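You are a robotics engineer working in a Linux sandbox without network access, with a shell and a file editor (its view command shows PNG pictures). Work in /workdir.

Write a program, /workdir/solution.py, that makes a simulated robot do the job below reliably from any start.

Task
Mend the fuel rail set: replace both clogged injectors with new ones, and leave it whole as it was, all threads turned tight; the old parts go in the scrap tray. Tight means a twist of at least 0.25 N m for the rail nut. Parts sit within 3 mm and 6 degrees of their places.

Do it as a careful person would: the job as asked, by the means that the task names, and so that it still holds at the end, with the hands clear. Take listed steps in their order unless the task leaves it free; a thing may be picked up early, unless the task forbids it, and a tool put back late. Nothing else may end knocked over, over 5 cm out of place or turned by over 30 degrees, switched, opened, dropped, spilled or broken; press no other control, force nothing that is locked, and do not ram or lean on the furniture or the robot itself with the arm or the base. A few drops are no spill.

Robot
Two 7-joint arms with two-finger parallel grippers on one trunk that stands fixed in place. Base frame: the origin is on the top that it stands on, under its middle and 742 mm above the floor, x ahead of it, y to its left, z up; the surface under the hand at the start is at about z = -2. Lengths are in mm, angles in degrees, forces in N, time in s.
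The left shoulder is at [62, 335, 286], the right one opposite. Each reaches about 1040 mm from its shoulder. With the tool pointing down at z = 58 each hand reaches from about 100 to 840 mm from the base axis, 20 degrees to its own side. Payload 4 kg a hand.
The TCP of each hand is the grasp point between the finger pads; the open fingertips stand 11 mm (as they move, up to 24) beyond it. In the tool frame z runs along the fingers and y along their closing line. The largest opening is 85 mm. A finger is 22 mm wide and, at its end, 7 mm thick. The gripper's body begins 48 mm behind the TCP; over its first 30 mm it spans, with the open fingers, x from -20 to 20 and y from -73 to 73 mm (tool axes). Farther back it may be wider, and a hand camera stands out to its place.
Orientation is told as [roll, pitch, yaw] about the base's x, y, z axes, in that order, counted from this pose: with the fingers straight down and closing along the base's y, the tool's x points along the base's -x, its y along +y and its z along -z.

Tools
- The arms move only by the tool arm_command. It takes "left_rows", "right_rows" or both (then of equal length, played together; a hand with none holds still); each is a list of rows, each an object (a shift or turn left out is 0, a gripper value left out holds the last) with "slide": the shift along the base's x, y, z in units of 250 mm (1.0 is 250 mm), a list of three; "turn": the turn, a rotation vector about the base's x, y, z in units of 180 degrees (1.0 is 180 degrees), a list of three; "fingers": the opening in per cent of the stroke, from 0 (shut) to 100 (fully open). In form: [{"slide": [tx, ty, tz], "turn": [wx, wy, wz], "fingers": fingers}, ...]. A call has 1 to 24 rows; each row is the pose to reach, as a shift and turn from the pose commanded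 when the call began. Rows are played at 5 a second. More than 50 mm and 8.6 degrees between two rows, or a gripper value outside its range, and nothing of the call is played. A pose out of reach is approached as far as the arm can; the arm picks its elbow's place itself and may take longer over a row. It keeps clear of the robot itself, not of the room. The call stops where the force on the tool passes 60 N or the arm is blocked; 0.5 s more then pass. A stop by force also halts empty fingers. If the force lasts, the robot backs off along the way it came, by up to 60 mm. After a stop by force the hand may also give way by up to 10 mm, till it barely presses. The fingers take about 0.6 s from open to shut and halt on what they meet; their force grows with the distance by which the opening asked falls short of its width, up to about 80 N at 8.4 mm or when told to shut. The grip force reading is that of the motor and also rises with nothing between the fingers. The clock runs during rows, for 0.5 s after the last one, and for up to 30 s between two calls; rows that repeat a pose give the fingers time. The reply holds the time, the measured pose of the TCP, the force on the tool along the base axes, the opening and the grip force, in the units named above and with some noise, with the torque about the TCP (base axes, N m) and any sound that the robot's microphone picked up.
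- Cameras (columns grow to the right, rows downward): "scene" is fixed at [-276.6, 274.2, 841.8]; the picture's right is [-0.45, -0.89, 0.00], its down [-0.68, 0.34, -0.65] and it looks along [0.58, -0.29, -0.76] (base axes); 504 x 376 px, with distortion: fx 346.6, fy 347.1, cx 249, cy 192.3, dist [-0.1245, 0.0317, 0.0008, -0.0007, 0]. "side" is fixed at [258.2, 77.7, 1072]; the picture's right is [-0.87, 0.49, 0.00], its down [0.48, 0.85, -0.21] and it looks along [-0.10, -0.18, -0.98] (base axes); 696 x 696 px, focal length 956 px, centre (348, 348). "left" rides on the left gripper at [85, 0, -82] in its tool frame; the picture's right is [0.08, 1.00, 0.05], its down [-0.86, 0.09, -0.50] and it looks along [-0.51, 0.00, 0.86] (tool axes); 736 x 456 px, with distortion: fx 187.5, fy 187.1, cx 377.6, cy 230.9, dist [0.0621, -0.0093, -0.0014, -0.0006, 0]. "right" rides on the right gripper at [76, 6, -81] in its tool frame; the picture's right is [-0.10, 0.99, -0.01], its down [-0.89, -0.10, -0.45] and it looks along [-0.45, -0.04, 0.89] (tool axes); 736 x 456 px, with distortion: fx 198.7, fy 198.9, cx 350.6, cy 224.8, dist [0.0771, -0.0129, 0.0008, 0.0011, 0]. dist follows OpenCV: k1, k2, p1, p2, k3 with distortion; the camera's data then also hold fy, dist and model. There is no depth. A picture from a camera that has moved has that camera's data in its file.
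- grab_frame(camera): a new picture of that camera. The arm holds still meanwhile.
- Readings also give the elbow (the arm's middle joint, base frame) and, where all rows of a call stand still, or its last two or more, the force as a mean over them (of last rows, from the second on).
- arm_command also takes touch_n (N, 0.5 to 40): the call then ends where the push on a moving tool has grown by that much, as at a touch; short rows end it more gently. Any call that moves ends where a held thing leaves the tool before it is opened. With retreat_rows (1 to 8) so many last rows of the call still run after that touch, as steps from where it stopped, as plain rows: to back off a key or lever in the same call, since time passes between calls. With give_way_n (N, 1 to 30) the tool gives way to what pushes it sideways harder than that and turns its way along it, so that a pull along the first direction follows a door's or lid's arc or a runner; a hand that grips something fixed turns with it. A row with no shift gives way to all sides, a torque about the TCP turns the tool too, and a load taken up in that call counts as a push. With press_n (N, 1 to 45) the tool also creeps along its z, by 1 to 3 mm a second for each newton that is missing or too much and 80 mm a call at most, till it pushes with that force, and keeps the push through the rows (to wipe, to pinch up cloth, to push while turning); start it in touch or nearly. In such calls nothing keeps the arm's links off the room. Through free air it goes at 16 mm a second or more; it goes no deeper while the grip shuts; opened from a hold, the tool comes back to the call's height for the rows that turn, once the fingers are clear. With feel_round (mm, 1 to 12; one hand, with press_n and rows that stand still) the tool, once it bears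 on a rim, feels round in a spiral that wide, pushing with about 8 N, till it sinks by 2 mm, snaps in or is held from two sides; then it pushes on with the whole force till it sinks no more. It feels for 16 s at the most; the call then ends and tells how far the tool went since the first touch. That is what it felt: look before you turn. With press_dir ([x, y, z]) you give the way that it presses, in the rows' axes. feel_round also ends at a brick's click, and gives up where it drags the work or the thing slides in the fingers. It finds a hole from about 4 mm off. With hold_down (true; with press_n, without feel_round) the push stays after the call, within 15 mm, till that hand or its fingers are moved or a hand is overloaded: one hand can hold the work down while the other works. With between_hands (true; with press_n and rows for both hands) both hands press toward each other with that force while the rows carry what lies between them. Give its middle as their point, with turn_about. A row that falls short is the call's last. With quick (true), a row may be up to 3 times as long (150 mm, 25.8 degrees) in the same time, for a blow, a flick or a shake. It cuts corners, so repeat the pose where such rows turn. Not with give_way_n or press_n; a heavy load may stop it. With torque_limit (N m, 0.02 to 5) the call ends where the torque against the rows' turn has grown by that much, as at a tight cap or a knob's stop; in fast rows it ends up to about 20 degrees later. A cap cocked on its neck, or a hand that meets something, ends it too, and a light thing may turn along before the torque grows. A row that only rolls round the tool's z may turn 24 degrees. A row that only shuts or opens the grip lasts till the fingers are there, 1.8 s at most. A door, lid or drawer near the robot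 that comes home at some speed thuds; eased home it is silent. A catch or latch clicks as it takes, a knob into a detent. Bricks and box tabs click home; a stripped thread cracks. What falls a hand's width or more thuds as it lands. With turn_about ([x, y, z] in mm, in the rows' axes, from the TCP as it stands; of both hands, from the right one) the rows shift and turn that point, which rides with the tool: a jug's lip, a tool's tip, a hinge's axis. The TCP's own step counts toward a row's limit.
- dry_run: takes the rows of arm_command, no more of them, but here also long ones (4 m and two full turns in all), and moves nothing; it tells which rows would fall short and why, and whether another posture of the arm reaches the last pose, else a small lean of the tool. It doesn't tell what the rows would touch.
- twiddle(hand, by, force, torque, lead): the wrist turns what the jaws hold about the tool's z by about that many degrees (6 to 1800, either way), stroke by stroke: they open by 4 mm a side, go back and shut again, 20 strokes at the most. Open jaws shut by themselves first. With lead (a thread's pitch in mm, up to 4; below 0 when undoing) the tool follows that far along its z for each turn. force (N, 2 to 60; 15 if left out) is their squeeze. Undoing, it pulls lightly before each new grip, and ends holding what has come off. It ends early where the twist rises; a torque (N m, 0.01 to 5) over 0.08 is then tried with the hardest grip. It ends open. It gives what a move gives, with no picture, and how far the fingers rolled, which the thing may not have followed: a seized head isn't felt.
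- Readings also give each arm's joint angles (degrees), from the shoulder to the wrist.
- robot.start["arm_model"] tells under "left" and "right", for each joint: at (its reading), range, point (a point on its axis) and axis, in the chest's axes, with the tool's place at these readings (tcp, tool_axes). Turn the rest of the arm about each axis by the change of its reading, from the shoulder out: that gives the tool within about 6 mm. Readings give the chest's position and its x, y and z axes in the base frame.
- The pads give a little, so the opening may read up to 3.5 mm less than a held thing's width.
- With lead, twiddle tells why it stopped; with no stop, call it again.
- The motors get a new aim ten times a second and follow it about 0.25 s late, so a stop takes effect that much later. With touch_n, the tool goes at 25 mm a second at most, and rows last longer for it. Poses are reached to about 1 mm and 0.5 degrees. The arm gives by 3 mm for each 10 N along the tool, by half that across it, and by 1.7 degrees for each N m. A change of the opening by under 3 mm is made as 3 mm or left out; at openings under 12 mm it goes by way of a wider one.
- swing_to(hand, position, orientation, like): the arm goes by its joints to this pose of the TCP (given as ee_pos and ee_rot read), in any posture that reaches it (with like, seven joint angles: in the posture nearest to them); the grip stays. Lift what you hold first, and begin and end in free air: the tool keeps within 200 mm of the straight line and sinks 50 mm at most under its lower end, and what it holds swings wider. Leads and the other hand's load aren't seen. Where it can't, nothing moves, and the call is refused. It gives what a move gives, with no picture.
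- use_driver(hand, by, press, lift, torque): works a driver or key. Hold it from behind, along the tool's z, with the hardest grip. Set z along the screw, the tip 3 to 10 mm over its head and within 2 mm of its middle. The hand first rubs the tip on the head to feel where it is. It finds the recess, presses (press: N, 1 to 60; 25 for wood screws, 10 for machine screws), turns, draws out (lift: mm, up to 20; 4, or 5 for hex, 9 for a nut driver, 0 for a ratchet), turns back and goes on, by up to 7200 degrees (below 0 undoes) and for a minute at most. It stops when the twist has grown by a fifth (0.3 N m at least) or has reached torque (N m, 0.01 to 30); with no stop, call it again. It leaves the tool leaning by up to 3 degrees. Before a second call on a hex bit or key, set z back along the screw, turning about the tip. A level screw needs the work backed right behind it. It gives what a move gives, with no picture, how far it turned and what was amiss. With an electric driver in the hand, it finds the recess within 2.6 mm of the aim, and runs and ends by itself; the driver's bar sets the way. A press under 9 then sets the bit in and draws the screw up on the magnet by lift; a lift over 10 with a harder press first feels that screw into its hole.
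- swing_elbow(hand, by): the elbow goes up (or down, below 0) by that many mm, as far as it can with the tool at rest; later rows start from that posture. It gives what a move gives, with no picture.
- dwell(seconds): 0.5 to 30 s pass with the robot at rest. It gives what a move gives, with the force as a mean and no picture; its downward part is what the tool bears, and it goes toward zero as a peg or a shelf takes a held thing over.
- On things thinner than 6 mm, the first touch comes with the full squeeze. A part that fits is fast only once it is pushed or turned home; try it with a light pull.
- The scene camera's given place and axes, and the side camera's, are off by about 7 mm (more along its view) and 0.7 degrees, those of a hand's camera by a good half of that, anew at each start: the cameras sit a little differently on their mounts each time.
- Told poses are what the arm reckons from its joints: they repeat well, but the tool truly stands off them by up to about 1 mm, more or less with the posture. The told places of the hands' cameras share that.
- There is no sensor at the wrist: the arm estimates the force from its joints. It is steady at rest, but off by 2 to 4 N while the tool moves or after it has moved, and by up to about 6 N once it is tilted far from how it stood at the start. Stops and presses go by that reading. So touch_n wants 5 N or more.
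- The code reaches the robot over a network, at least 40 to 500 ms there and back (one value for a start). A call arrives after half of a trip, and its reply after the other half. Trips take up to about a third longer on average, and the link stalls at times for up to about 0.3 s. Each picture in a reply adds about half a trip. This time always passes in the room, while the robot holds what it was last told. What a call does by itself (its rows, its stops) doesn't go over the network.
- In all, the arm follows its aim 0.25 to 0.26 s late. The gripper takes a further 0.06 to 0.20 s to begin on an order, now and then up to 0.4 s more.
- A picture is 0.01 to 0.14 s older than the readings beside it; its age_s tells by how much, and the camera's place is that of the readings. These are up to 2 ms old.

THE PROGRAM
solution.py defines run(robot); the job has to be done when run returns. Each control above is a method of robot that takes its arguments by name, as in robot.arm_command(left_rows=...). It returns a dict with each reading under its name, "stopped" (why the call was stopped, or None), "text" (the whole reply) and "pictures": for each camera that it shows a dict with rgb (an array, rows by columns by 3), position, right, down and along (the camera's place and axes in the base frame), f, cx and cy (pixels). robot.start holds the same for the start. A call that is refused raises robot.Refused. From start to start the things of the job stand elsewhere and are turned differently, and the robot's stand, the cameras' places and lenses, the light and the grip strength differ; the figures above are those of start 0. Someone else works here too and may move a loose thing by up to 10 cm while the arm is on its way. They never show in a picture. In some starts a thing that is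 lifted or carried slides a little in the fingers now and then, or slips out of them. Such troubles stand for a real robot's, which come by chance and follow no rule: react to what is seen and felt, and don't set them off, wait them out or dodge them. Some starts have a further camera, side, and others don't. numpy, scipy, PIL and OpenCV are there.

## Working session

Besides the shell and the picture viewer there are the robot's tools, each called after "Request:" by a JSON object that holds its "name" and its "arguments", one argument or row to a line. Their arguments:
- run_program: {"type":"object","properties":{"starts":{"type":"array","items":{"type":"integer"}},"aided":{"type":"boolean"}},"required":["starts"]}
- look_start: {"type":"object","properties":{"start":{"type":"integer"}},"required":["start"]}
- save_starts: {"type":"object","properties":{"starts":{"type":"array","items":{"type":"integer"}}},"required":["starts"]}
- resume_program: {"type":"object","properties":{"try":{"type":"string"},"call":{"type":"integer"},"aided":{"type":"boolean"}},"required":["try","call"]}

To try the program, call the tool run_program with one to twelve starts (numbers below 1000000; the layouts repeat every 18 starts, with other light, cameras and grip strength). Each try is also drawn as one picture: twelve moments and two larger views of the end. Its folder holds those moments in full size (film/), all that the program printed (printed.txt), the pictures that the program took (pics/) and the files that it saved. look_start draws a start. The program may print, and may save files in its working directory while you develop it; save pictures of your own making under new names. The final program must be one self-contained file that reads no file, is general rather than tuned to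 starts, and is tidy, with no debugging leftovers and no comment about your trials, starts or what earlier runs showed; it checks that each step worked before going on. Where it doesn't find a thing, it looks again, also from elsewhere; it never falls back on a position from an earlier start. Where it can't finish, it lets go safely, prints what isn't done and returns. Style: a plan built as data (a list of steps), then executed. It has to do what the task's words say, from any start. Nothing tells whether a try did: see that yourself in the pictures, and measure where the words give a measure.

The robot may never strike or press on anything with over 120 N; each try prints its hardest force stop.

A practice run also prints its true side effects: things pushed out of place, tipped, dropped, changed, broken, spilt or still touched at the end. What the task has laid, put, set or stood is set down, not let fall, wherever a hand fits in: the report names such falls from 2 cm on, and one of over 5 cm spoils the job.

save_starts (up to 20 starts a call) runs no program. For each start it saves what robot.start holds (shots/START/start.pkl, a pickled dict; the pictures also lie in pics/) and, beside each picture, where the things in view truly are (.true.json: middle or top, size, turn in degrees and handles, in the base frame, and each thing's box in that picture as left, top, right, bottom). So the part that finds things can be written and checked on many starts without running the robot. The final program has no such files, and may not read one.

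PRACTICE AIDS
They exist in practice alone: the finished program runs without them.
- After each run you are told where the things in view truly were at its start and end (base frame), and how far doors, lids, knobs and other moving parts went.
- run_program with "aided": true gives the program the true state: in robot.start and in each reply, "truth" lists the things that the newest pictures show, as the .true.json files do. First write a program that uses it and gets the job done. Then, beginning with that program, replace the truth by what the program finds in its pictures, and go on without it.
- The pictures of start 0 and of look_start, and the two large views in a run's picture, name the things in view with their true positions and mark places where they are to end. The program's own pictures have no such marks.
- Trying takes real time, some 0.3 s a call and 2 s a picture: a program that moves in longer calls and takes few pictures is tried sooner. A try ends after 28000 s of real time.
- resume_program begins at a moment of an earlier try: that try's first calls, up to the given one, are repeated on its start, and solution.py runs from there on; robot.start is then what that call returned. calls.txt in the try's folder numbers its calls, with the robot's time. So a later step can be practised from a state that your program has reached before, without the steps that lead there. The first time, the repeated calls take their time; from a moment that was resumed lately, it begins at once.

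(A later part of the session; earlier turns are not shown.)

```bash
cd /workdir/dev && cat src/i_steps.py
```

```text
# ---------------------------------------------------------------- the steps

PITCH, STROKE = 1.25, 260
PUSH_LIMIT, TWIST_LIMIT = 50.0, 0.6
FAR_TRAY = 14.0


def ring_offsets(*radii):
    return [(0, 0, 0)] + [turn(Z * way) @ (radius, 0, 0) for radius in radii for way in (0, 180, 60, 240, 120, 300)]


def find_everything(worker):
    views = worker.first_views + worker.survey(SURVEY)
    try:
        worker.bench = Bench(views)
    except Trouble:
        worker.bench = Bench(views + worker.survey(WIDER_SURVEY))


def choose_stroke(worker, nut):
    """The hand that can best turn a nut on its stud, the heading in the middle of its stroke, and the stroke's span."""
    options = []
    for hand, (span, middle) in itertools.product(worker.hands, ((STROKE, 0), (170, -45), (170, 0), (170, 45))):
        middle += heading(nut.pose.at - hand.shoulder)
        poses = [nut.top_grasp(middle + span * share, upright(nut.pose.at)).tool for share in np.linspace(-0.5, 0.5, 14)]
        cost = (STROKE - span) / 40 + hand.reach_to(nut.pose.at) / 300
        options.append((cost, hand, poses, nut.top_width + PLAY, middle, span))
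    hand, _, _, middle, span = worker.choose(options, [nut, worker.bench.rail], ample=6)
    return hand, middle, span


def look_at_nut(worker, hand, nut, middle, stroke):
    """Finds a nut on its stud from three sides, ends above it where the stroke begins, and returns the views."""
    worker.go(hand, from_above(nut.pose.at + 55 * Z, middle), OPEN)
    views = [worker.look(hand)]
    for angle in (stroke / 2, -stroke):
        hand.roll(angle)
        hand.move(hand.aim)
        views.append(worker.look(hand))
    pose, match = nut.find(views, nut.middle(), 0, worker.bench.table)
    if match < GOOD_MATCH - 0.1 or pose.axes[2, 2] < 0.7:
        worker.locate(nut)
        nut.mounted = nut.home is None or norm(nut.pose.at - nut.home.at) < 15
        raise Trouble("the nut is not seen on its stud")
    nut.pose = pose
    return views


def grip_nut(worker, hand, nut, higher=0.0):
    grasp = nut.top_grasp(heading(hand.aim.axes[:, 0]), nut.pose.moved(higher * Z))
    hand.set_gap(grasp.width + PLAY)
    worker.close_on(hand, nut, grasp)


def regrip_nut(hand, angle):
    """Lets go of a nut, rolls the hand and grips it again."""
    width = hand.gap
    hand.set_gap(width + PLAY)
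    hand.roll(angle)
    hand.set_gap(0)
    if abs(hand.gap - width) > 3.5:
        raise Trouble("the nut is no longer between the fingers")


def unscrew(worker, number):
    bench, nut = worker.bench, worker.bench.nuts[number]
    hand, middle, span = choose_stroke(worker, nut)
    views, covers = look_at_nut(worker, hand, nut, middle, span), [part for each in bench.nuts for part in each.parts()]
    x = align(views, lambda x: rail_outlines(bench.rail.pose.nudged((0, x[0], x[1], 0, 0, x[2])), bench.scale, covers)[:1],
              (2, 3, 0.5))[0]
    bench.frame, bench.rail.pose = bench.frame.moved(x[1] * Z), bench.rail.pose.moved(x[1] * Z)
    bench.studs[number] = np.array([*nut.pose.at[:2], bench.spot(0, NUT_HEIGHT).at[2]])
    grip_nut(worker, hand, nut)
    grip = nut.top_grasp(0, upright(ORIGIN)).tool.inverse()
    for _ in range(0, 12 * 360, span):
        before = hand.pose @ grip
        if hand.roll(span, span / 360 * PITCH):
            raise Trouble("the nut does not turn")
        nut.pose = hand.pose @ grip
        if nut.pose.at[2] > bench.studs[number][2] + 4 and not hand.is_held_down():
            break
        regrip_nut(hand, -span)
    else:
        raise Trouble("the nut does not come off")
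    hand.feel(-8 * Z)
    nut.pose = hand.pose @ grip
    nut.home = nut.pose.moved((before.at - nut.pose.at) * (0.5, 0.5, 0))
    worker.lift(hand, nut, Grasp(hand.pose, hand.gap), 25)


def put_aside(worker, thing):
    worker.park(worker.fetch(thing), [thing.taker])


def take_off_nut(worker, number):
    nut = worker.bench.nuts[number]
    if nut.mounted:
        unscrew(worker, number)
    put_aside(worker, nut)


def reach_for(worker, thing, cost_of):
    """Brings a hand above a thing on the set, ready to pull it off; an arm pulls best close in. Returns the hand and the grasp."""
    options = [(cost_of(hand) + max(0, hand.reach_to(thing.pose.at) - 430) / 12, hand, [grasp.tool], grasp.width + PLAY, grasp)
               for hand in worker.hands for grasp in thing.grasps(worker.bench.table)]
    hand, _, gap, grasp = worker.choose(options, [thing])
    worker.go(hand, grasp.tool.backed(45), gap)
    return hand, grasp


def take_off_rail(worker):
    bench, rail = worker.bench, worker.bench.rail
    if rail.mounted:
        bench.fit_to_studs()
        hand, grasp = reach_for(worker, rail, lambda hand: hand.reach_to(bench.tray.at) / 1000)
        worker.close_on(hand, rail, grasp)
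        worker.lift(hand, rail, grasp)
    put_aside(worker, rail)


def tray_places(bench, injector, grip, offsets):
    """Pairs of a cost and a tool pose that lays an injector in the tray; the flatter, the better."""
    places = []
    for tilt, way, roll in itertools.product((62, 52, 40, 25, 0), range(0, 360, 30), range(0, 360, 45)):
        ahead, across = turn(Z * way) @ bench.tray.axes[:, 0], turn(Z * way) @ bench.tray.axes[:, 1]
        tool = from_above(ORIGIN, heading(ahead) + roll).turned(across * -tilt)
        middle, lowest = injector.middle(tool @ grip), np.vstack(injector.parts(tool @ grip))[:, 2].min()
        cost = (middle[2] - lowest) / 6 + tilt / 100 + 0.5 * abs(tool.axes[2, 1])
        tool = tool.moved(bench.tray.at - middle * (1, 1, 0) + (5 - lowest) * Z)
        places += [(cost + (aside == 0), tool.moved(aside * across)) for aside in offsets]
    return places


def tray_cost(bench, hand, injector, grip):
    return min([FAR_TRAY] + [cost + strain(hand.side, tool) for cost, tool in tray_places(bench, injector, grip, (0,))])


def pull_injector(worker, injector):
    grip = injector.top_grasp(0, upright(ORIGIN)).tool.inverse()
    costs = {hand: tray_cost(worker.bench, hand, injector, grip) + FAR_TRAY * (hand is injector.taker) for hand in worker.hands}
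    hand, grasp = reach_for(worker, injector, costs.get)
    if Injector(injector.pose, injector.scale).overlap([hand.look()]) > 0.3:
        raise Trouble("the injector that was taken for clogged looks good")
    worker.close_on(hand, injector, grasp)
    worker.lift(hand, injector, grasp)


def look_at_tray(worker, hand):
    """Finds the tray anew, and returns the view that shows it."""
    bench = worker.bench
    for distances in ((150, 190), FAR_LOOKS[1:]):
        views = worker.look_at(bench.tray.at, distances, [hand], count=1)
        found = find_tray(views, bench.table)
        if found and abs(found[1] - bench.tray_size).max() < 10:
            bench.tray = found[0]
            return views
    raise Trouble("the scrap tray is not in view")


def scrap_injector(worker, number):
    bench = worker.bench
    injector = bench.seated[bench.clogged_seats[number]]
    if injector.mounted:
        pull_injector(worker, injector)
    try:
        hand = worker.holder_of(injector) or worker.pick_up(injector, lambda hand, *_: hand.reach_to(bench.tray.at) / 200)
    except NoRoom:
        if bench.is_in_tray(injector):
            print("A clogged injector has fallen into the tray, where no hand fits round it.")
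            return
        raise
    if tray_cost(bench, hand, injector, hand.grip) >= FAR_TRAY:
        worker.park(hand, worker.hands)
        hand = worker.pick_up(injector, lambda other, *_: FAR_TRAY * (other is hand))
    look_at_tray(worker, hand)
    tool = worker.choose([(cost, hand, [tool, tool.moved(40 * Z), tool.backed(35)], hand.gap + PLAY)
                          for cost, tool in tray_places(bench, injector, hand.grip, (-24, 24, 0))], least=4, ample=12)[1][0]
    worker.go(hand, tool.moved(60 * Z))
    hand.move(tool.moved(20 * Z))
    if hand.feel(-22 * Z) and not hand.is_at(tool, 12):
        raise Trouble("the injector did not come down in the tray")
    worker.let_go(hand)
    others = [part for other in bench.seated if other is not injector for part in other.parts()]
    pose, match = injector.find([view.without(others) for view in look_at_tray(worker, hand)], injector.middle(), 50, bench.table)
    if match > FAINT_MATCH:
        injector.pose = pose
    if not bench.is_in_tray(injector):
        injector.lost = True
        raise Trouble("the injector does not lie in the tray")


def snap_in(worker, hand):
    """Presses the held injector home in its seat and lets go of it."""
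    hand.snapped = False
    worker.lower_home(hand, 19, 6, ring_offsets(2.2, 4.2), 15)
    hand.press(PUSH_LIMIT)
    if not hand.snapped:
        raise Trouble("the injector does not snap into its seat")
    injector = hand.leave()
    injector.pose, injector.mounted = injector.home, True
    worker.let_go(hand)


def look_at_seat(worker, injector):
    """Finds a seated injector's pose from straight above, where its connector stands out."""
    middle, options = injector.middle(), []
    for hand, facing, height in itertools.product(worker.hands, range(0, 360, 20), (120, 150, 190)):
        tool = from_above(ORIGIN, facing)
        tool = tool.moved(middle + height * Z - tool(hand.mount.at))
        shift, vector = hand.aim.way_to(tool)
        options.append((height / 60 + norm(shift) / 300 + norm(vector) / 300, hand, [tool], OPEN))
    hand, (tool,), _ = worker.choose(options, least=10, ample=25)
    worker.go(hand, tool, OPEN)
    views = [hand.look()]
    pose = max((injector.home.turned(Z * yaw) for yaw in range(0, 360, 10)), key=lambda pose: injector.overlap(views, pose))
    x = align(views, lambda x: injector.outlines(pose.nudged((x[0], x[1], 0, 0, 0, x[2])))[:1], (3, 3, 15))[0]
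    if injector.overlap(views, pose.nudged((x[0], x[1], 0, 0, 0, x[2]))) < 0.5:
        raise Trouble("the new injector is not seen in its seat")
    injector.pose = pose.turned(Z * x[2])


def fit_new_injector(worker, number):
    """Puts a new injector in, and again as long as its connector does not point like the others."""
    bench = worker.bench
    injector = bench.spares[number]
    injector.home = bench.seated[bench.clogged_seats[number]].home
    for slack in (2.5, 3.0, 4.0, 5.0):
        if not injector.mounted:
            snap_in(worker, worker.fetch(injector))
        look_at_seat(worker, injector)
        if abs(injector.pose.way_to(injector.home)[1][2]) < slack:
            return
        hand, grasp = reach_for(worker, injector, lambda hand: norm(hand.aim.at - injector.pose.at) / 300)
        worker.close_on(hand, injector, grasp)
        worker.lift(hand, injector, grasp, 18)
    raise Trouble("the injector's connector does not point the right way")


def put_back_rail(worker):
    rail = worker.bench.rail
    if not rail.mounted:
        hand = worker.fetch(rail)
        worker.lower_home(hand, 22, 6, ring_offsets(1.6) + [(0, 0, 0.6), (0, 0, -0.6)] + ring_offsets(3.2), 15)
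        hand.snapped = False
        hand.press(20)
        if not hand.is_at(hand.tool_for_load(rail.home), 4.5):
            raise Trouble("the rail is not down on its posts")
        rail.mounted = True
        worker.let_go(hand)


def start_nut(worker, nut):
    """Sets a nut on its stud and turns it until the thread holds it."""
    hand = worker.fetch(nut)
    worker.lower_home(hand, 10, 2, ring_offsets(1.6, 3.0))
    nut.mounted = True
    hand.leave()
    hand.roll(-120, -PITCH / 3, torque_limit=TWIST_LIMIT)
    worker.let_go(hand)


def turn_down(worker, hand, nut, span, height):
    """Turns a nut from this height over its seat until the twist limit is reached, or else past the turns that it needs."""
    grip_nut(worker, hand, nut, 3)
    grip, lowest = hand.pose.inverse() @ nut.pose, hand.aim.at[2] - max(height, 0)
    for _ in range(0, int(max(height + 0.5, 2) / PITCH * 360), span):
        if hand.roll(-span, max(-span / 360 * PITCH, lowest - hand.aim.at[2]), torque_limit=TWIST_LIMIT):
            break
        regrip_nut(hand, span)
    nut.pose = hand.pose @ grip
    worker.let_go(hand)


def screw_on_nut(worker, number):
    """Turns a nut down in rounds. It is tight once a whole round with the hardest grip no longer sinks it."""
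    nut, seat, last = worker.bench.nuts[number], worker.bench.studs[number][2], np.inf
    if not nut.mounted:
        start_nut(worker, nut)
    hand, middle, span = choose_stroke(worker, nut)
    look_at_nut(worker, hand, nut, middle, -span)
    while nut.pose.at[2] < last - 0.9:
        last = nut.pose.at[2]
        turn_down(worker, hand, nut, span, last - seat)
        look_at_nut(worker, hand, nut, middle, -span)
    if nut.pose.at[2] > seat + 3.5:
        unscrew(worker, number)
        raise Trouble("the nut does not go down on the rail")


def clear_hands(worker):
    """Sets down whatever is still held and brings both hands to rest."""
    for hand in sorted(worker.hands, key=lambda hand: bool(hand.held)):
        if hand.held:
            worker.park(hand, [hand])
        worker.send_to_rest(hand)


PLAN = [("find the set, the tray and the new injectors", find_everything),
        ("take off the first rail nut", take_off_nut, 0),
        ("take off the second rail nut", take_off_nut, 1),
        ("take off the rail", take_off_rail),
        ("scrap the first clogged injector", scrap_injector, 0),
        ("scrap the second clogged injector", scrap_injector, 1),
        ("fit the first new injector", fit_new_injector, 0),
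        ("fit the second new injector", fit_new_injector, 1),
        ("put the rail back", put_back_rail),
        ("screw the first rail nut on tight", screw_on_nut, 0),
        ("screw the second rail nut on tight", screw_on_nut, 1),
        ("bring the hands clear", clear_hands)]
ATTEMPTS = 8


def carry_out(worker, title, step, *arguments):
    """Tries a step until it has worked, and tells whether it has. Each step takes up from the state that it finds."""
    worker.tried.clear()
    for _ in range(ATTEMPTS):
        try:
            step(worker, *arguments)
            return True
        except worker.troubles as trouble:
            print(f"Trouble in the step '{title}': {trouble}.")
            with contextlib.suppress(*worker.troubles):
                worker.draw_back()
    return False


def run(robot):
    worker = Worker(robot)
    for number, step in enumerate(PLAN):
        if not carry_out(worker, *step):
            carry_out(worker, *PLAN[-1])
            print("Not done: " + "; ".join(title for title, *_ in PLAN[number:-1] or [step]) + ".")
            return
    print("The fuel rail set is mended.")
```

```bash
cd /workdir/dev && cat src/a_geometry.py src/b_robot_model.py src/d_parts.py
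```

```text
"""Mends the fuel rail set: nuts and rail off, clogged injectors out, new ones in, rail and nuts back on.

Lengths are in mm and angles in degrees. Part sizes are nominal; the set's own scale is measured.
"""
import contextlib
import copy
import functools
import itertools
from dataclasses import dataclass, replace

import cv2
import numpy as np
from scipy.ndimage import map_coordinates
from scipy.optimize import least_squares
from scipy.spatial import ConvexHull
from scipy.spatial.transform import Rotation

# ---------------------------------------------------------------- geometry

X, Y, Z = np.eye(3)
ORIGIN = np.zeros(3)
DOWN = np.diag([-1.0, 1.0, -1.0])


class Trouble(Exception):
    """A step has not worked."""


class NoRoom(Trouble):
    """No arm can get to a place; nothing has been touched."""


def norm(v):
    return np.linalg.norm(v, axis=-1)


def unit(v):
    return np.asarray(v, float) / np.maximum(norm(v), 1e-12)[..., None]


def turn(vector):
    """The rotation by a rotation vector in degrees."""
    return cv2.Rodrigues(np.radians(np.asarray(vector, float)))[0]


def turn_vector(axes):
    return Rotation.from_matrix(axes).as_rotvec(degrees=True)


def heading(v):
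    return np.degrees(np.arctan2(v[1], v[0]))


def angle_between(a, b):
    return np.degrees(np.arccos(np.clip(unit(a) @ unit(b), -1, 1)))


def wrap(angle):
    return (angle + 180) % 360 - 180


def axes_from(z, x):
    """Axes with this z, and with x as near to the given one as can be."""
    z = unit(z)
    x = unit(x - z * (x @ z))
    return np.column_stack([x, np.cross(z, x), z])


def tilted(axes, tilt):
    """The axes turned the shortest way until their z is at this angle to the vertical."""
    return turn(unit(np.cross(axes[:, 2], Z)) * (angle_between(axes[:, 2], Z) - tilt)) @ axes


@dataclass(frozen=True, eq=False)
class Pose:
    """A place and three axes (columns). Calling it maps points out of its frame."""
    at: np.ndarray
    axes: np.ndarray

    def __call__(self, points):
        return np.asarray(points, float) @ self.axes.T + self.at

    def __matmul__(self, other):
        return Pose(self(other.at), self.axes @ other.axes)

    def place(self, parts, scale=1.0):
        return [self(part * scale) for part in parts]

    def local(self, points):
        return (np.asarray(points, float) - self.at) @ self.axes

    def inverse(self):
        return Pose(self.local(ORIGIN), self.axes.T)

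    def moved(self, shift):
        return Pose(self.at + shift, self.axes)

    def turned(self, vector):
        return Pose(self.at, turn(vector) @ self.axes)

    def backed(self, distance):
        """Drawn back along its own z."""
        return self.moved(-distance * self.axes[:, 2])

    def way_to(self, other):
        """The shift and the rotation vector that lead to another pose."""
        return other.at - self.at, turn_vector(other.axes @ self.axes.T)

    def nudged(self, change):
        """Shifted by change[:3] and turned by change[3:6], both in its own axes."""
        return Pose(self(change[:3]), self.axes @ turn(change[3:6]))


def upright(at, yaw=0.0):
    return Pose(np.asarray(at, float), turn(Z * yaw))


def from_above(at, facing):
    """The pose of a tool that points down, with its camera toward this heading."""
    return Pose(np.asarray(at, float), axes_from(-Z, turn(Z * facing) @ X))


def box(xs, ys, zs):
    return np.array(list(itertools.product(xs, ys, zs)), float)


def lathe(*rings, sides=24):
    """The vertices of rings (z, radius) round the z axis."""
    a = np.arange(sides) * 2 * np.pi / sides
    return np.vstack([np.column_stack([r * np.cos(a), r * np.sin(a), np.full(sides, z)]) for z, r in rings])


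def rod(start, end, radius):
    along = np.subtract(end, start, dtype=float)
    pose = Pose(np.asarray(start, float), axes_from(along, np.eye(3)[abs(along).argmin()]))
    return pose(lathe((0, radius), (norm(along), radius), sides=12))


def wireframe(parts, spacing):
    """Points along the edges and face diagonals of convex parts."""
    points = []
    for part in parts:
        edges = {edge for face in ConvexHull(part).simplices for edge in itertools.combinations(sorted(face), 2)}
        points += [part] + [np.linspace(part[a], part[b], int(norm(part[a] - part[b]) / spacing) + 2)[1:-1]
                            for a, b in edges]
    return np.vstack(points)


class Solid:
    """Convex parts, given by their vertices, to which distances can be measured."""

    def __init__(self, parts):
        self.parts = list(parts)
        self.faces = [np.unique(ConvexHull(part).equations.round(5), axis=0) for part in self.parts]
        self.lows, self.highs = (np.array([bound(part, axis=0) for part in self.parts]) for bound in (np.min, np.max))

    def clearance(self, points, enough=60.0):
        """The least distance of the points, negative inside; off edges and corners it errs on the short side."""
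        points = np.ascontiguousarray(points.T)
        apart = np.maximum(self.lows - points.max(1), points.min(1) - self.highs).max(1)
        for k in np.argsort(apart):
            if apart[k] >= enough:
                break
            outside = np.maximum(self.lows[k, :, None] - points, points - self.highs[k, :, None]).max(0)
            near = outside < enough
            beyond = (self.faces[k][:, :3] @ points[:, near] + self.faces[k][:, 3:]).max(0)
            enough = np.maximum(beyond, outside[near]).min(initial=enough)
        return float(enough)
# ---------------------------------------------------------------- the robot's shape

OPEN = 85.3
SHOULDER = np.array([60.0, 330.0, 285.6])
UPPER_ARM, FOREARM, HAND_LENGTH = 420.8, 314.4, 309.5
JOINTS_EASY = np.array([(-120, 120), (-60, 90), (-1, 1), (25, 134), (-100, 100), (28, 100), (-110, 110)])
JOINTS_POSSIBLE = np.array([(-165, 165), (-110, 120), (-2, 2), (10, 142), (-150, 150), (12, 113), (-150, 150)])
JOINT_LEVERS = np.array([1, 1, 0, 0.8, 0.5, 0.6, 0.25])
WRIST_PARTS = [lathe((-135, 40), (-350, 50), sides=12), box((30, 74), (-47, 47), (-170, -133)),
               box((30, 115), (-24, 24), (-128, -68))]
STAND_PARTS = ([lathe((-15, 60), (135, 60)), box((-115, 0), (-36, 36), (85, 135)), rod((-20, 0, 100), (-100, 0, 750), 32)]
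               + [part + SHOULDER * (1, side, 0) for side in (-1, 1)
                  for part in (box((-52, 52), (-52, 52), (-15, 6)), lathe((0, 48), (200, 48), (250, 58), (335, 58)))])


def fingertip(gap):
    """How far the fingertips stand beyond the TCP at this opening."""
    return np.sqrt(57.15 ** 2 - (gap / 2 - 5.4) ** 2) - 32.3


def gripper_parts(gap):
    """The gripper as convex parts in the tool frame."""
    h, t = gap / 2, fingertip(gap)
    knuckle = box((-13.5, 13.5), (h + 21, h + 31), (t - 55, t - 46))
    hinge = box((-19.5, 19.5), (h + 1, h + 13), (t - 50, t - 39))
    finger = [box((-11, 11), (h, h + 7), (t - 38, t)),
              box((-7.5, 7.5), (h + 6, h + 14), (t - 42, t - 5)),
              np.vstack([knuckle, hinge * (0.7, 1, 1)]),
              np.vstack([knuckle, box((-13.5, 13.5), (50, 63 + h / 8), (-68 - h / 2, -60 - h / 2))]),
              np.vstack([hinge, box((-19.5, 19.5), (7, 19), (-83, -72))])]
    return finger + [part * (1, -1, 1) for part in finger] + [lathe((-56, 30), (-73, 40), (-135, 40), sides=12)]


@functools.lru_cache(maxsize=None)
def hand_points(gap):
    """Points all over the gripper, its camera and the wrist, in the tool frame."""
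    return np.vstack([wireframe(gripper_parts(gap), 12), wireframe(WRIST_PARTS, 30)])


def joints_for(side, tool):
    """The joint angles that give a tool pose with the elbow up (side: 1 left, -1 right)."""
    wrist = tool.backed(HAND_LENGTH).at - SHOULDER * (1, side, 1)
    bend = np.arccos(np.clip((wrist @ wrist - UPPER_ARM ** 2 - FOREARM ** 2) / (2 * UPPER_ARM * FOREARM), -1, 1))
    lean = np.arctan2(norm(wrist[:2]), wrist[2]) - np.arctan2(FOREARM * np.sin(bend), UPPER_ARM + FOREARM * np.cos(bend))
    m = (turn(Z * heading(wrist)) @ turn(Y * np.degrees(lean + bend))).T @ tool.axes * (-1, -1, 1)
    rest = [lean, 0, bend, side * np.arctan2(m[1, 2], m[0, 2]), np.arccos(np.clip(m[2, 2], -1, 1)),
            side * np.arctan2(m[2, 1], -m[2, 0])]
    return np.array([-side * heading(wrist), *np.degrees(rest)])


def tool_for(side, joints):
    """The inverse of joints_for."""
    upper = turn(Z * -side * joints[0]) @ turn(Y * joints[1])
    fore = upper @ turn(Y * joints[3])
    axes = fore @ turn(Z * side * joints[4]) @ turn(Y * joints[5]) @ turn(Z * (side * joints[6] + 180))
    wrist = SHOULDER * (1, side, 1) + UPPER_ARM * upper[:, 2] + FOREARM * fore[:, 2]
    return Pose(wrist + HAND_LENGTH * axes[:, 2], axes)


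def elbow_for(side, tool):
    joints = joints_for(side, tool)
    return SHOULDER * (1, side, 1) + turn(Z * -side * joints[0]) @ turn(Y * joints[1]) @ (UPPER_ARM * Z)


def strain(side, tool):
    """0 for an easy posture, 1 more for each joint that is close to its end, infinite out of reach."""
    shares = ((joints_for(side, tool)[:, None] - JOINTS_EASY) / (JOINTS_POSSIBLE - JOINTS_EASY)).max(1).clip(0)
    return np.inf if shares.max() > 1 else float(shares @ shares)
# ---------------------------------------------------------------- the parts' shapes

# The manifold's frame: on the table between the studs, x along the row, y toward the plenum.
SEATS, STUDS = (-108, -36, 36, 108), (-158, 158)
SEAT_HEIGHT, RAIL_HEIGHT, NUT_HEIGHT, STUD_TOP = 45.4, 100.0, 131.0, 143.0
MANIFOLD = ([box((-176, 176), (-25, 25), (0, 42)), rod((-130, 103, 38), (125, 103, 38), 27),
             box((124, 130), (75, 131), (0, 68))]
            + [rod((x, 0, 43), (x, 0, 58), 14) for x in SEATS]
            + [rod((x, 26, 24), (x, 84, 40), 15) for x in SEATS]
            + [part + (x, 0, 0) for x in STUDS for part in (
                box((-20, 20), (-50, 50), (0, 4)), box((-6, 6), (-45, 45), (4, 8)),
                rod((0, 0, 43), (0, 0, 126), 10), rod((0, 0, 126), (0, 0, STUD_TOP), 3))])

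# The rail, from the middle of its cups' rims.
RAIL_TUBE = np.vstack([box((-129, 129), (-11, 11), (13, 29)), box((-129, 129), (-9, 9), (31,))])
RAIL_EARS = [part for x in STUDS for part in (box((0.81 * x, x), (-7.8, 7.8), (26, 31)),
                                              lathe((26, 11), (31, 11)) + (x, 0, 0))]
RAIL_CUPS = [lathe((0, 10.3), (13, 10.3)) + (x, 0, 0) for x in SEATS]
RAIL_VALVE = [lathe((31, 6.5), (35.5, 6.5), sides=6), lathe((35.5, 4.7), (45.5, 4.7))]
RAIL = [RAIL_TUBE, *RAIL_EARS, *RAIL_CUPS, *RAIL_VALVE]

# A nut, from the boss on its underside. Its faces are told by their rims and holes,
# and by rings that lie in the hole, on the face, inside the rim and outside it.
NUT = lathe((0, 8.7), (3.5, 12.5), (15, 12.5))
NUT_EDGES = {1: [("any", lathe((15, 11.8))), ("dark", lathe((15, 4.1)))],
             -1: [("any", lathe((3.5, 12))), ("dark", lathe((0, 4.1)))]}
NUT_RINGS = {1: lathe((15, 2.5), (15, 8), (15, 10), (15, 14), sides=16),
             -1: lathe((0, 2.5), (0, 6.7), (3.5, 10.5), (3.5, 14.5), sides=16)}

# An injector, from the tip of its nozzle, with the connector toward -y.
CONNECTOR = Pose(46.0 * Z, turn(X * 23.5))
INJECTOR_BODY = [lathe((23, 9.9), (50.8, 9.9), (54, 7.5)), CONNECTOR(box((-6.9, 6.9), (-19, -6), (-4.4, 4.4)))]
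INJECTOR_ENDS = [lathe((0.5, 5), (3, 6.5), (13.5, 6.5)), lathe((13.5, 8.9), (23, 8.9)),
                 lathe((54, 6.4), (61, 6.4), (64, 4.3))]
INJECTOR_RINGS = [lathe((7.8, 6.8)), lathe((59.5, 6.7))]
INJECTOR_SOCKET = [CONNECTOR(box((-5.5, 5.5), (-19.4, -18.4), (-4, 4)))]
INJECTOR = INJECTOR_BODY + INJECTOR_ENDS

# The spares holder, from the table under its middle.
HOLDER = [box((-24, 24), (-59, 59), (0, 4))] + [lathe((4, 14), (21, 14)) + (0, y, 0) for y in (-32, 32)]

TRAY_HEIGHT = 36.0

# The leaflet's stand, from the middle of its front edge; x runs from -1 to 1 over its width.
LEAFLET = np.vstack([box((-1, 1), (-8, 215), (0,)), box((-1, 1), (150, 215), (297,))])
LEAFLET_LEAN, LEAFLET_WIDTH = 28.0, 430.0
```

```bash
cd /workdir/dev && cat src/e_hands.py
```

```text
# ---------------------------------------------------------------- the hands

FREE_ROOM = 25.0
TOUCH = 10.0
GIVE = 0.3


def true_camera_shift(view):
    """How far a hand camera truly is off its told place, found from where it sees the open fingers.

    The view is given in the tool frame, and so is the shift.
    """
    h, t = OPEN / 2, fingertip(OPEN)
    edges = [(np.multiply(a, (1, side, 1)), np.multiply(b, (1, side, 1)), side) for side in (-1, 1)
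             for a, b in (((-11, h, t - 30), (-11, h, t - 4)), ((-6.5, h, t), (7.5, h, t)))]
    points = np.vstack([np.linspace(a, b, 10) for a, b, _ in edges])
    along = np.repeat([unit(b - a) * side for a, b, side in edges], 10, axis=0)
    normals = unit(view.project(points + along) - view.project(points))[:, ::-1] * (1, -1)
    across = np.arange(-14, 14.1, 0.7)
    shifts = box(across, across, np.arange(-14, 14.1, 2)) @ axes_from(view.camera.at, Y).T
    pixels, light = view.project(points - shifts[:, None]), np.log(view.tint("light") + 20)
    contrast = np.clip(sample(light, pixels + normals) - sample(light, pixels - normals), -0.6, 0.6).mean(1)
    shift = shifts[contrast.argmax()]
    for _ in range(3):
        seen = find_edges(view, "dark", view.project(points - shift), normals, 2)[0]
        shift = least_squares(lambda d: ((view.project(points - d) - seen) * normals).sum(1), shift,
                              loss="soft_l1", f_scale=0.3).x
    return shift


class Hand:
    """One arm with its gripper and camera. `readings` is shared by both hands."""

    def __init__(self, robot, name, readings):
        self.robot, self.name, self.readings = robot, name, readings
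        self.side = 1 if name == "left" else -1
        self.shoulder = SHOULDER * (1, self.side, 1)
        self.rest = from_above((370, 540 * self.side, 380), 60 * self.side)
        self.aim = self.pose
        self.mount = self.pose.inverse() @ camera_of(robot.start["pictures"][name])
        self.correction = upright(true_camera_shift(View(robot.start["pictures"][name], self.mount)) @ self.mount.axes)
        self.held, self.grasp, self.held_gap, self.snapped = None, None, 0.0, False
        self.grip = self.first_grip = self.grip_bias = None
        self.random = np.random.default_rng(0)

    def read(self, what):
        return np.array(self.readings[f"{self.name}_{what}"], float)

    @property
    def pose(self):
        return Pose(self.read("ee_pos"), Rotation.from_euler("xyz", self.read("ee_rot"), degrees=True).as_matrix() @ DOWN)

    @property
    def gap(self):
        return float(self.read("finger_gap"))

    @property
    def push(self):
        """The force with which the tool pushes down; below 0 it pulls."""
        return self.read("contact_force")[2]

    @property
    def load(self):
        """The parts of what is held, in the tool frame."""
        return self.held.parts(self.grip) if self.held else []

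    def reach_to(self, point):
        return norm((point - self.shoulder)[:2])

    def heard(self, sound):
        return any(line.startswith("heard") and sound in line for line in self.readings["text"].splitlines())

    def arm_parts(self, tool=None):
        """The arm's links as they stand, or as they would with the tool at a pose."""
        elbow = elbow_for(self.side, tool) if tool else self.read("elbow")
        return [rod(self.shoulder, elbow, 62), rod(elbow, (tool or self.pose).backed(HAND_LENGTH).at, 55)]

    def parts(self, tool=None):
        return self.arm_parts(tool) + (tool or self.pose).place(gripper_parts(self.gap) + WRIST_PARTS + self.load)

    def gauge(self, obstacles, gap=None):
        """A function that tells how much room the arm and its load would have with the tool at a pose."""
        points = hand_points(round(gap or self.gap))
        points = np.vstack([points, wireframe(self.load, 15)]) if self.held else points

        def room(tool):
            forearm = np.linspace(elbow_for(self.side, tool), tool.backed(HAND_LENGTH).at, 8)
            return obstacles.clearance(tool(points), obstacles.clearance(forearm, 105) - 50)

        return room

    def look(self, picture=None):
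        """The view of a picture from its camera, or else of a new one."""
        picture = picture or self.robot.grab_frame(camera=self.name)["pictures"][self.name]
        view = View(picture, camera_of(picture) @ self.correction)
        return view.without((camera_of(picture) @ self.mount.inverse()).place(gripper_parts(self.gap)))

    def take(self, thing, grasp):
        """Notes that the fingers have shut on a thing, which brings it to their middle."""
        self.held, self.grasp, self.held_gap = thing, grasp, self.gap
        self.grip = (grasp.tool.inverse() @ thing.pose).moved(grasp.tool.local(self.pose.at) * (-1, 0, -1))
        if grasp.hold == "top":
            self.know_grip(self.grip, self.look())

    def see_grip(self, view):
        return self.held.fit_in_hand([view.seen_from(self.pose)], self.first_grip)

    def know_grip(self, grip, view):
        """Takes a measure of the grip, and notes by how much the hand's own view is off it."""
        self.grip = self.first_grip = grip
        self.grip_bias = self.see_grip(view).inverse() @ grip

    def check_grip(self):
        """Looks how far a thing that is held by its top has slid in the fingers, and tells whether it is still held so."""
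        if abs(self.gap - self.held_gap) > 2.5:
            self.grasp.hold = "awkward"
        if self.grasp.hold == "top":
            self.grip = self.see_grip(self.look()) @ self.grip_bias
        return self.grasp.hold == "top"

    def tool_for_load(self, pose):
        """The tool pose that brings the held thing to a pose."""
        return pose @ self.grip.inverse()

    def leave(self):
        """Notes that the held thing stays where it is now."""
        thing, self.held = self.held, None
        thing.pose = self.pose @ self.grip
        return thing

    def rows(self, poses):
        """The rows for poses, with turns that run on smoothly past half a revolution."""
        rows, last = [], ORIGIN
        for shift, vector in map(self.aim.way_to, poses):
            last = min(vector, vector - 360 * unit(vector), key=lambda v: norm(v - last))
            rows.append({"slide": (shift / 250).tolist(), "turn": (last / 180).tolist()})
        return rows

    def note(self, reply, aim=None):
        """Takes in the reply to a call that moved this arm."""
        self.readings.update(reply)
        self.aim = self.pose if aim is None or reply["stopped"] else aim
        self.snapped = self.heard("snap") or self.snapped and not self.heard("pop")
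        if self.held and (self.gap < self.held_gap / 2 or "left the tool" in reply["text"]):
            thing = self.leave()
            thing.lost = True
            raise Trouble(f"the {thing.name} slipped out of the {self.name} hand")

    def command(self, rows, **options):
        """Plays rows and tells whether they were stopped."""
        aim = self.aim.moved(np.multiply(rows[-1].get("slide", ORIGIN), 250))
        aim = aim.turned(np.multiply(rows[-1].get("turn", ORIGIN), 180))
        self.note(self.robot.arm_command(**{f"{self.name}_rows": rows}, **options), aim)
        if "out of reach" in self.readings["text"]:
            self.aim = self.pose
            raise Trouble(f"the {self.name} arm cannot reach its place")
        return bool(self.readings["stopped"])

    def set_gap(self, gap):
        self.command([{"fingers": float(np.clip(gap / 85 * 100, 0, 100))}])

    def is_at(self, pose, slack):
        shift, vector = self.pose.way_to(pose)
        return norm(shift) < slack and norm(vector) < slack * 0.6

    def follow(self, poses):
        """Goes through poses in free air and comes to rest at the last."""
        poses = [*poses, poses[-1]]
        for first in range(0, len(poses), 24):
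            if self.command(self.rows(poses[first:first + 24])):
                raise Trouble(f"the {self.name} arm was stopped on its way")
        if not self.is_at(poses[-1], 2.0):
            self.command([{}, {}])
        if not self.is_at(poses[-1], 8.0):
            raise Trouble(f"the {self.name} arm did not get to its place")

    def line(self, goal, step, start=None):
        start = start or self.aim
        shift, vector = start.way_to(goal)
        count = int(max(norm(shift) / step, norm(vector) / 8)) + 1
        return [start.moved(shift * k / count).turned(vector * k / count) for k in range(1, count + 1)]

    def move(self, goal, step=30):
        self.follow(self.line(goal, step))

    def settle(self, goal):
        """Goes to a pose and corrects what the readings show to be left over."""
        for slack in (0.4, 0.8, 1.0):
            if self.is_at(goal, slack):
                break
            self.aim = self.pose
            self.move(goal)

    def shift(self, vector, step=30, **options):
        """Shifts the aim, in touch with things or not, and tells whether that was stopped."""
        return self.command(self.rows(self.line(self.aim.moved(vector), step)), **options)

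    def feel(self, vector, force=TOUCH):
        """Shifts slowly and tells whether that ended at a touch. A touch counts once it is felt twice."""
        end, way, first_touch = self.aim.at + vector, unit(vector), None
        while self.shift(vector, max(2.0, norm(vector) / 23), touch_n=force):
            vector = way * ((end - self.aim.at) @ way)
            if vector @ way < GIVE * force + 1 or first_touch is not None and norm(self.aim.at - first_touch) < 1:
                return True
            first_touch = self.aim.at
        return False

    def press(self, force):
        """Pushes down until a snap is heard or the force is reached, and eases off."""
        for _ in range(18):
            if self.snapped or self.push >= force or self.shift(-np.clip((force - self.push) / 10, 0.7, 2) * Z):
                break
        self.shift(max(self.push, 0) * GIVE * Z)

    def is_held_down(self):
        """Tells by a light pull whether what the fingers grip is fast."""
        height = self.pose.at[2]
        self.shift(4 * Z)
        rise = self.pose.at[2] - height
        self.shift(-4 * Z)
        return rise < 2.5

    def roll(self, angle, rise=0.0, step=11, **options):
        """Turns the upright tool about the vertical, and tells whether that was stopped."""
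        count = int(abs(angle) / step) + 1
        axis = -self.aim.axes[:, 2]
        return self.command([{"turn": (axis * angle * k / count / 180).tolist(), "slide": [0, 0, rise * k / count / 250]}
                             for k in range(1, count + 1)], **options)

    def can_bend_to(self, pose):
        joints = joints_for(self.side, pose)
        return all(JOINTS_POSSIBLE[k, 0] <= joints[k] <= JOINTS_POSSIBLE[k, 1] for k in (3, 5))

    def raised(self, pose, height):
        """The pose lifted toward a height, as far as the joints allow."""
        while pose.at[2] < height and self.can_bend_to(pose.moved(20 * Z)):
            pose = pose.moved(20 * Z)
        return pose

    def drawn_clear(self, pose, room):
        """The pose drawn back until it has room round it, as far as the joints allow."""
        best, most = pose, room(pose)
        for backed in map(pose.backed, range(15, 160, 15)):
            if most >= FREE_ROOM or not self.can_bend_to(backed):
                break
            best, most = max((best, most), (backed, room(backed)), key=lambda pair: pair[1])
        return best

    def arc(self, first, last):
        """The tool poses by which the joints go straight from one posture to another."""
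        fine = [tool_for(self.side, joints) for joints in np.linspace(first, last, int(abs(last - first).max() / 3) + 2)]
        steps = [max(norm(shift) / 40, norm(vector) / 7) for shift, vector in map(Pose.way_to, fine, fine[1:])]
        shares = np.interp(np.linspace(0, sum(steps), int(sum(steps) + 1.99)), np.cumsum([0] + steps), np.linspace(0, 1, len(fine)))
        return [tool_for(self.side, first + (last - first) * share) for share in shares[1:]]

    def search(self, first, last, is_free):
        """A free route between postures, from trees of short moves grown at both ends; None if they do not meet."""
        def nearest(tree, joints):
            return min(tree, key=lambda path: norm((path[-1] - joints) * JOINT_LEVERS))

        trees = [[first]], [[last]]
        for count in range(1200):
            target = self.random.uniform(*JOINTS_POSSIBLE.T)
            path = nearest(trees[count % 2], target)
            path = path + [path[-1] + (target - path[-1]) * min(1, self.random.uniform(4, 25) / norm((target - path[-1]) * JOINT_LEVERS))]
            if is_free(self.arc(*path[-2:])):
                trees[count % 2].append(path)
                rest = nearest(trees[1 - count % 2], path[-1])
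                if is_free(self.arc(path[-1], rest[-1])):
                    path, route = (rest + path[::-1] if count % 2 else path + rest[::-1]), []
                    while len(path) > 1:
                        far = next(k for k in range(len(path) - 1, 0, -1) if k == 1 or is_free(self.arc(path[0], path[k])))
                        route, path = route + self.arc(path[0], path[far]), path[far:]
                    return route
        return None

    def routes(self, start, goal, room):
        """Free routes between two poses: first those that rise, cross and sink, the lowest first; then searched ones."""
        def is_free(route):
            return all(-120 < pose.at[0] < 720 and abs(pose.at[1]) < 660 and room(pose) >= needed
                       for pose in route[1::2] + route[::2])

        needed = min(FREE_ROOM, room(start), room(goal)) - 3
        for height in (0, 120, 180, 240, 320, 420):
            up, down = self.raised(start, height), self.raised(goal, height)
            crossing = self.arc(joints_for(self.side, up), joints_for(self.side, down))
            route = self.line(up, 40, start) + crossing + self.line(goal, 30, down)
            if is_free(route):
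                yield route
        for needed in (needed, needed, min(needed, 12)):
            route = self.search(joints_for(self.side, start), joints_for(self.side, goal), is_free)
            if route:
                yield route

    def can_follow(self, poses):
        some = poses[::-(len(poses) // 24 + 1)][::-1]
        try:
            return "every row is in reach" in self.robot.dry_run(**{f"{self.name}_rows": self.rows(some)})["text"]
        except self.robot.Refused:
            return False

    def ease_posture(self):
        """Rolls the wrist back from beyond half a turn and brings the elbow up, which is where routes expect them."""
        wrist = self.read("joint angles")[6]
        if abs(wrist - joints_for(self.side, self.pose)[6]) > 260:
            self.roll(0.3 * wrist * self.side)
        for _ in range(3):
            if norm(self.read("elbow") - elbow_for(self.side, self.pose)) > 130:
                self.note(self.robot.swing_elbow(hand=self.name, by=400))

    def is_wound_up(self):
        joints = self.read("joint angles")
        return abs(joints[0]) > 160 or abs(joints - joints_for(self.side, self.pose)).max() > 120

    def unwind(self):
        """From rest, goes by the joints to the posture that routes expect there."""
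        angles = Rotation.from_matrix(self.rest.axes @ DOWN).as_euler("xyz", degrees=True)
        with contextlib.suppress(self.robot.Refused):
            self.note(self.robot.swing_to(hand=self.name, position=self.rest.at.tolist(), orientation=angles.tolist(),
                                          like=joints_for(self.side, self.rest).tolist()))

    def travel(self, goal, obstacles, gap=None):
        """Goes to a pose, clear of the obstacles, and arrives with this opening."""
        room, present_room = self.gauge(obstacles, gap), self.gauge(obstacles)
        if room(goal) < -3:
            raise NoRoom(f"there is no room for the {self.name} hand at its place")
        way_out = self.drawn_clear(self.aim, lambda pose: min(room(pose), present_room(pose)))
        if way_out is not self.aim:
            self.move(way_out)
        if gap and abs(gap - self.gap) > 2:
            self.set_gap(gap)
        self.ease_posture()
        way_in, self.aim = self.drawn_clear(goal, room), self.pose
        for route in self.routes(self.aim, way_in, room):
            route += self.line(goal, 25, way_in)
            if self.can_follow(route):
                self.follow(route)
                self.ease_posture()
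                return
        raise NoRoom(f"the {self.name} arm finds no way to its place")
```

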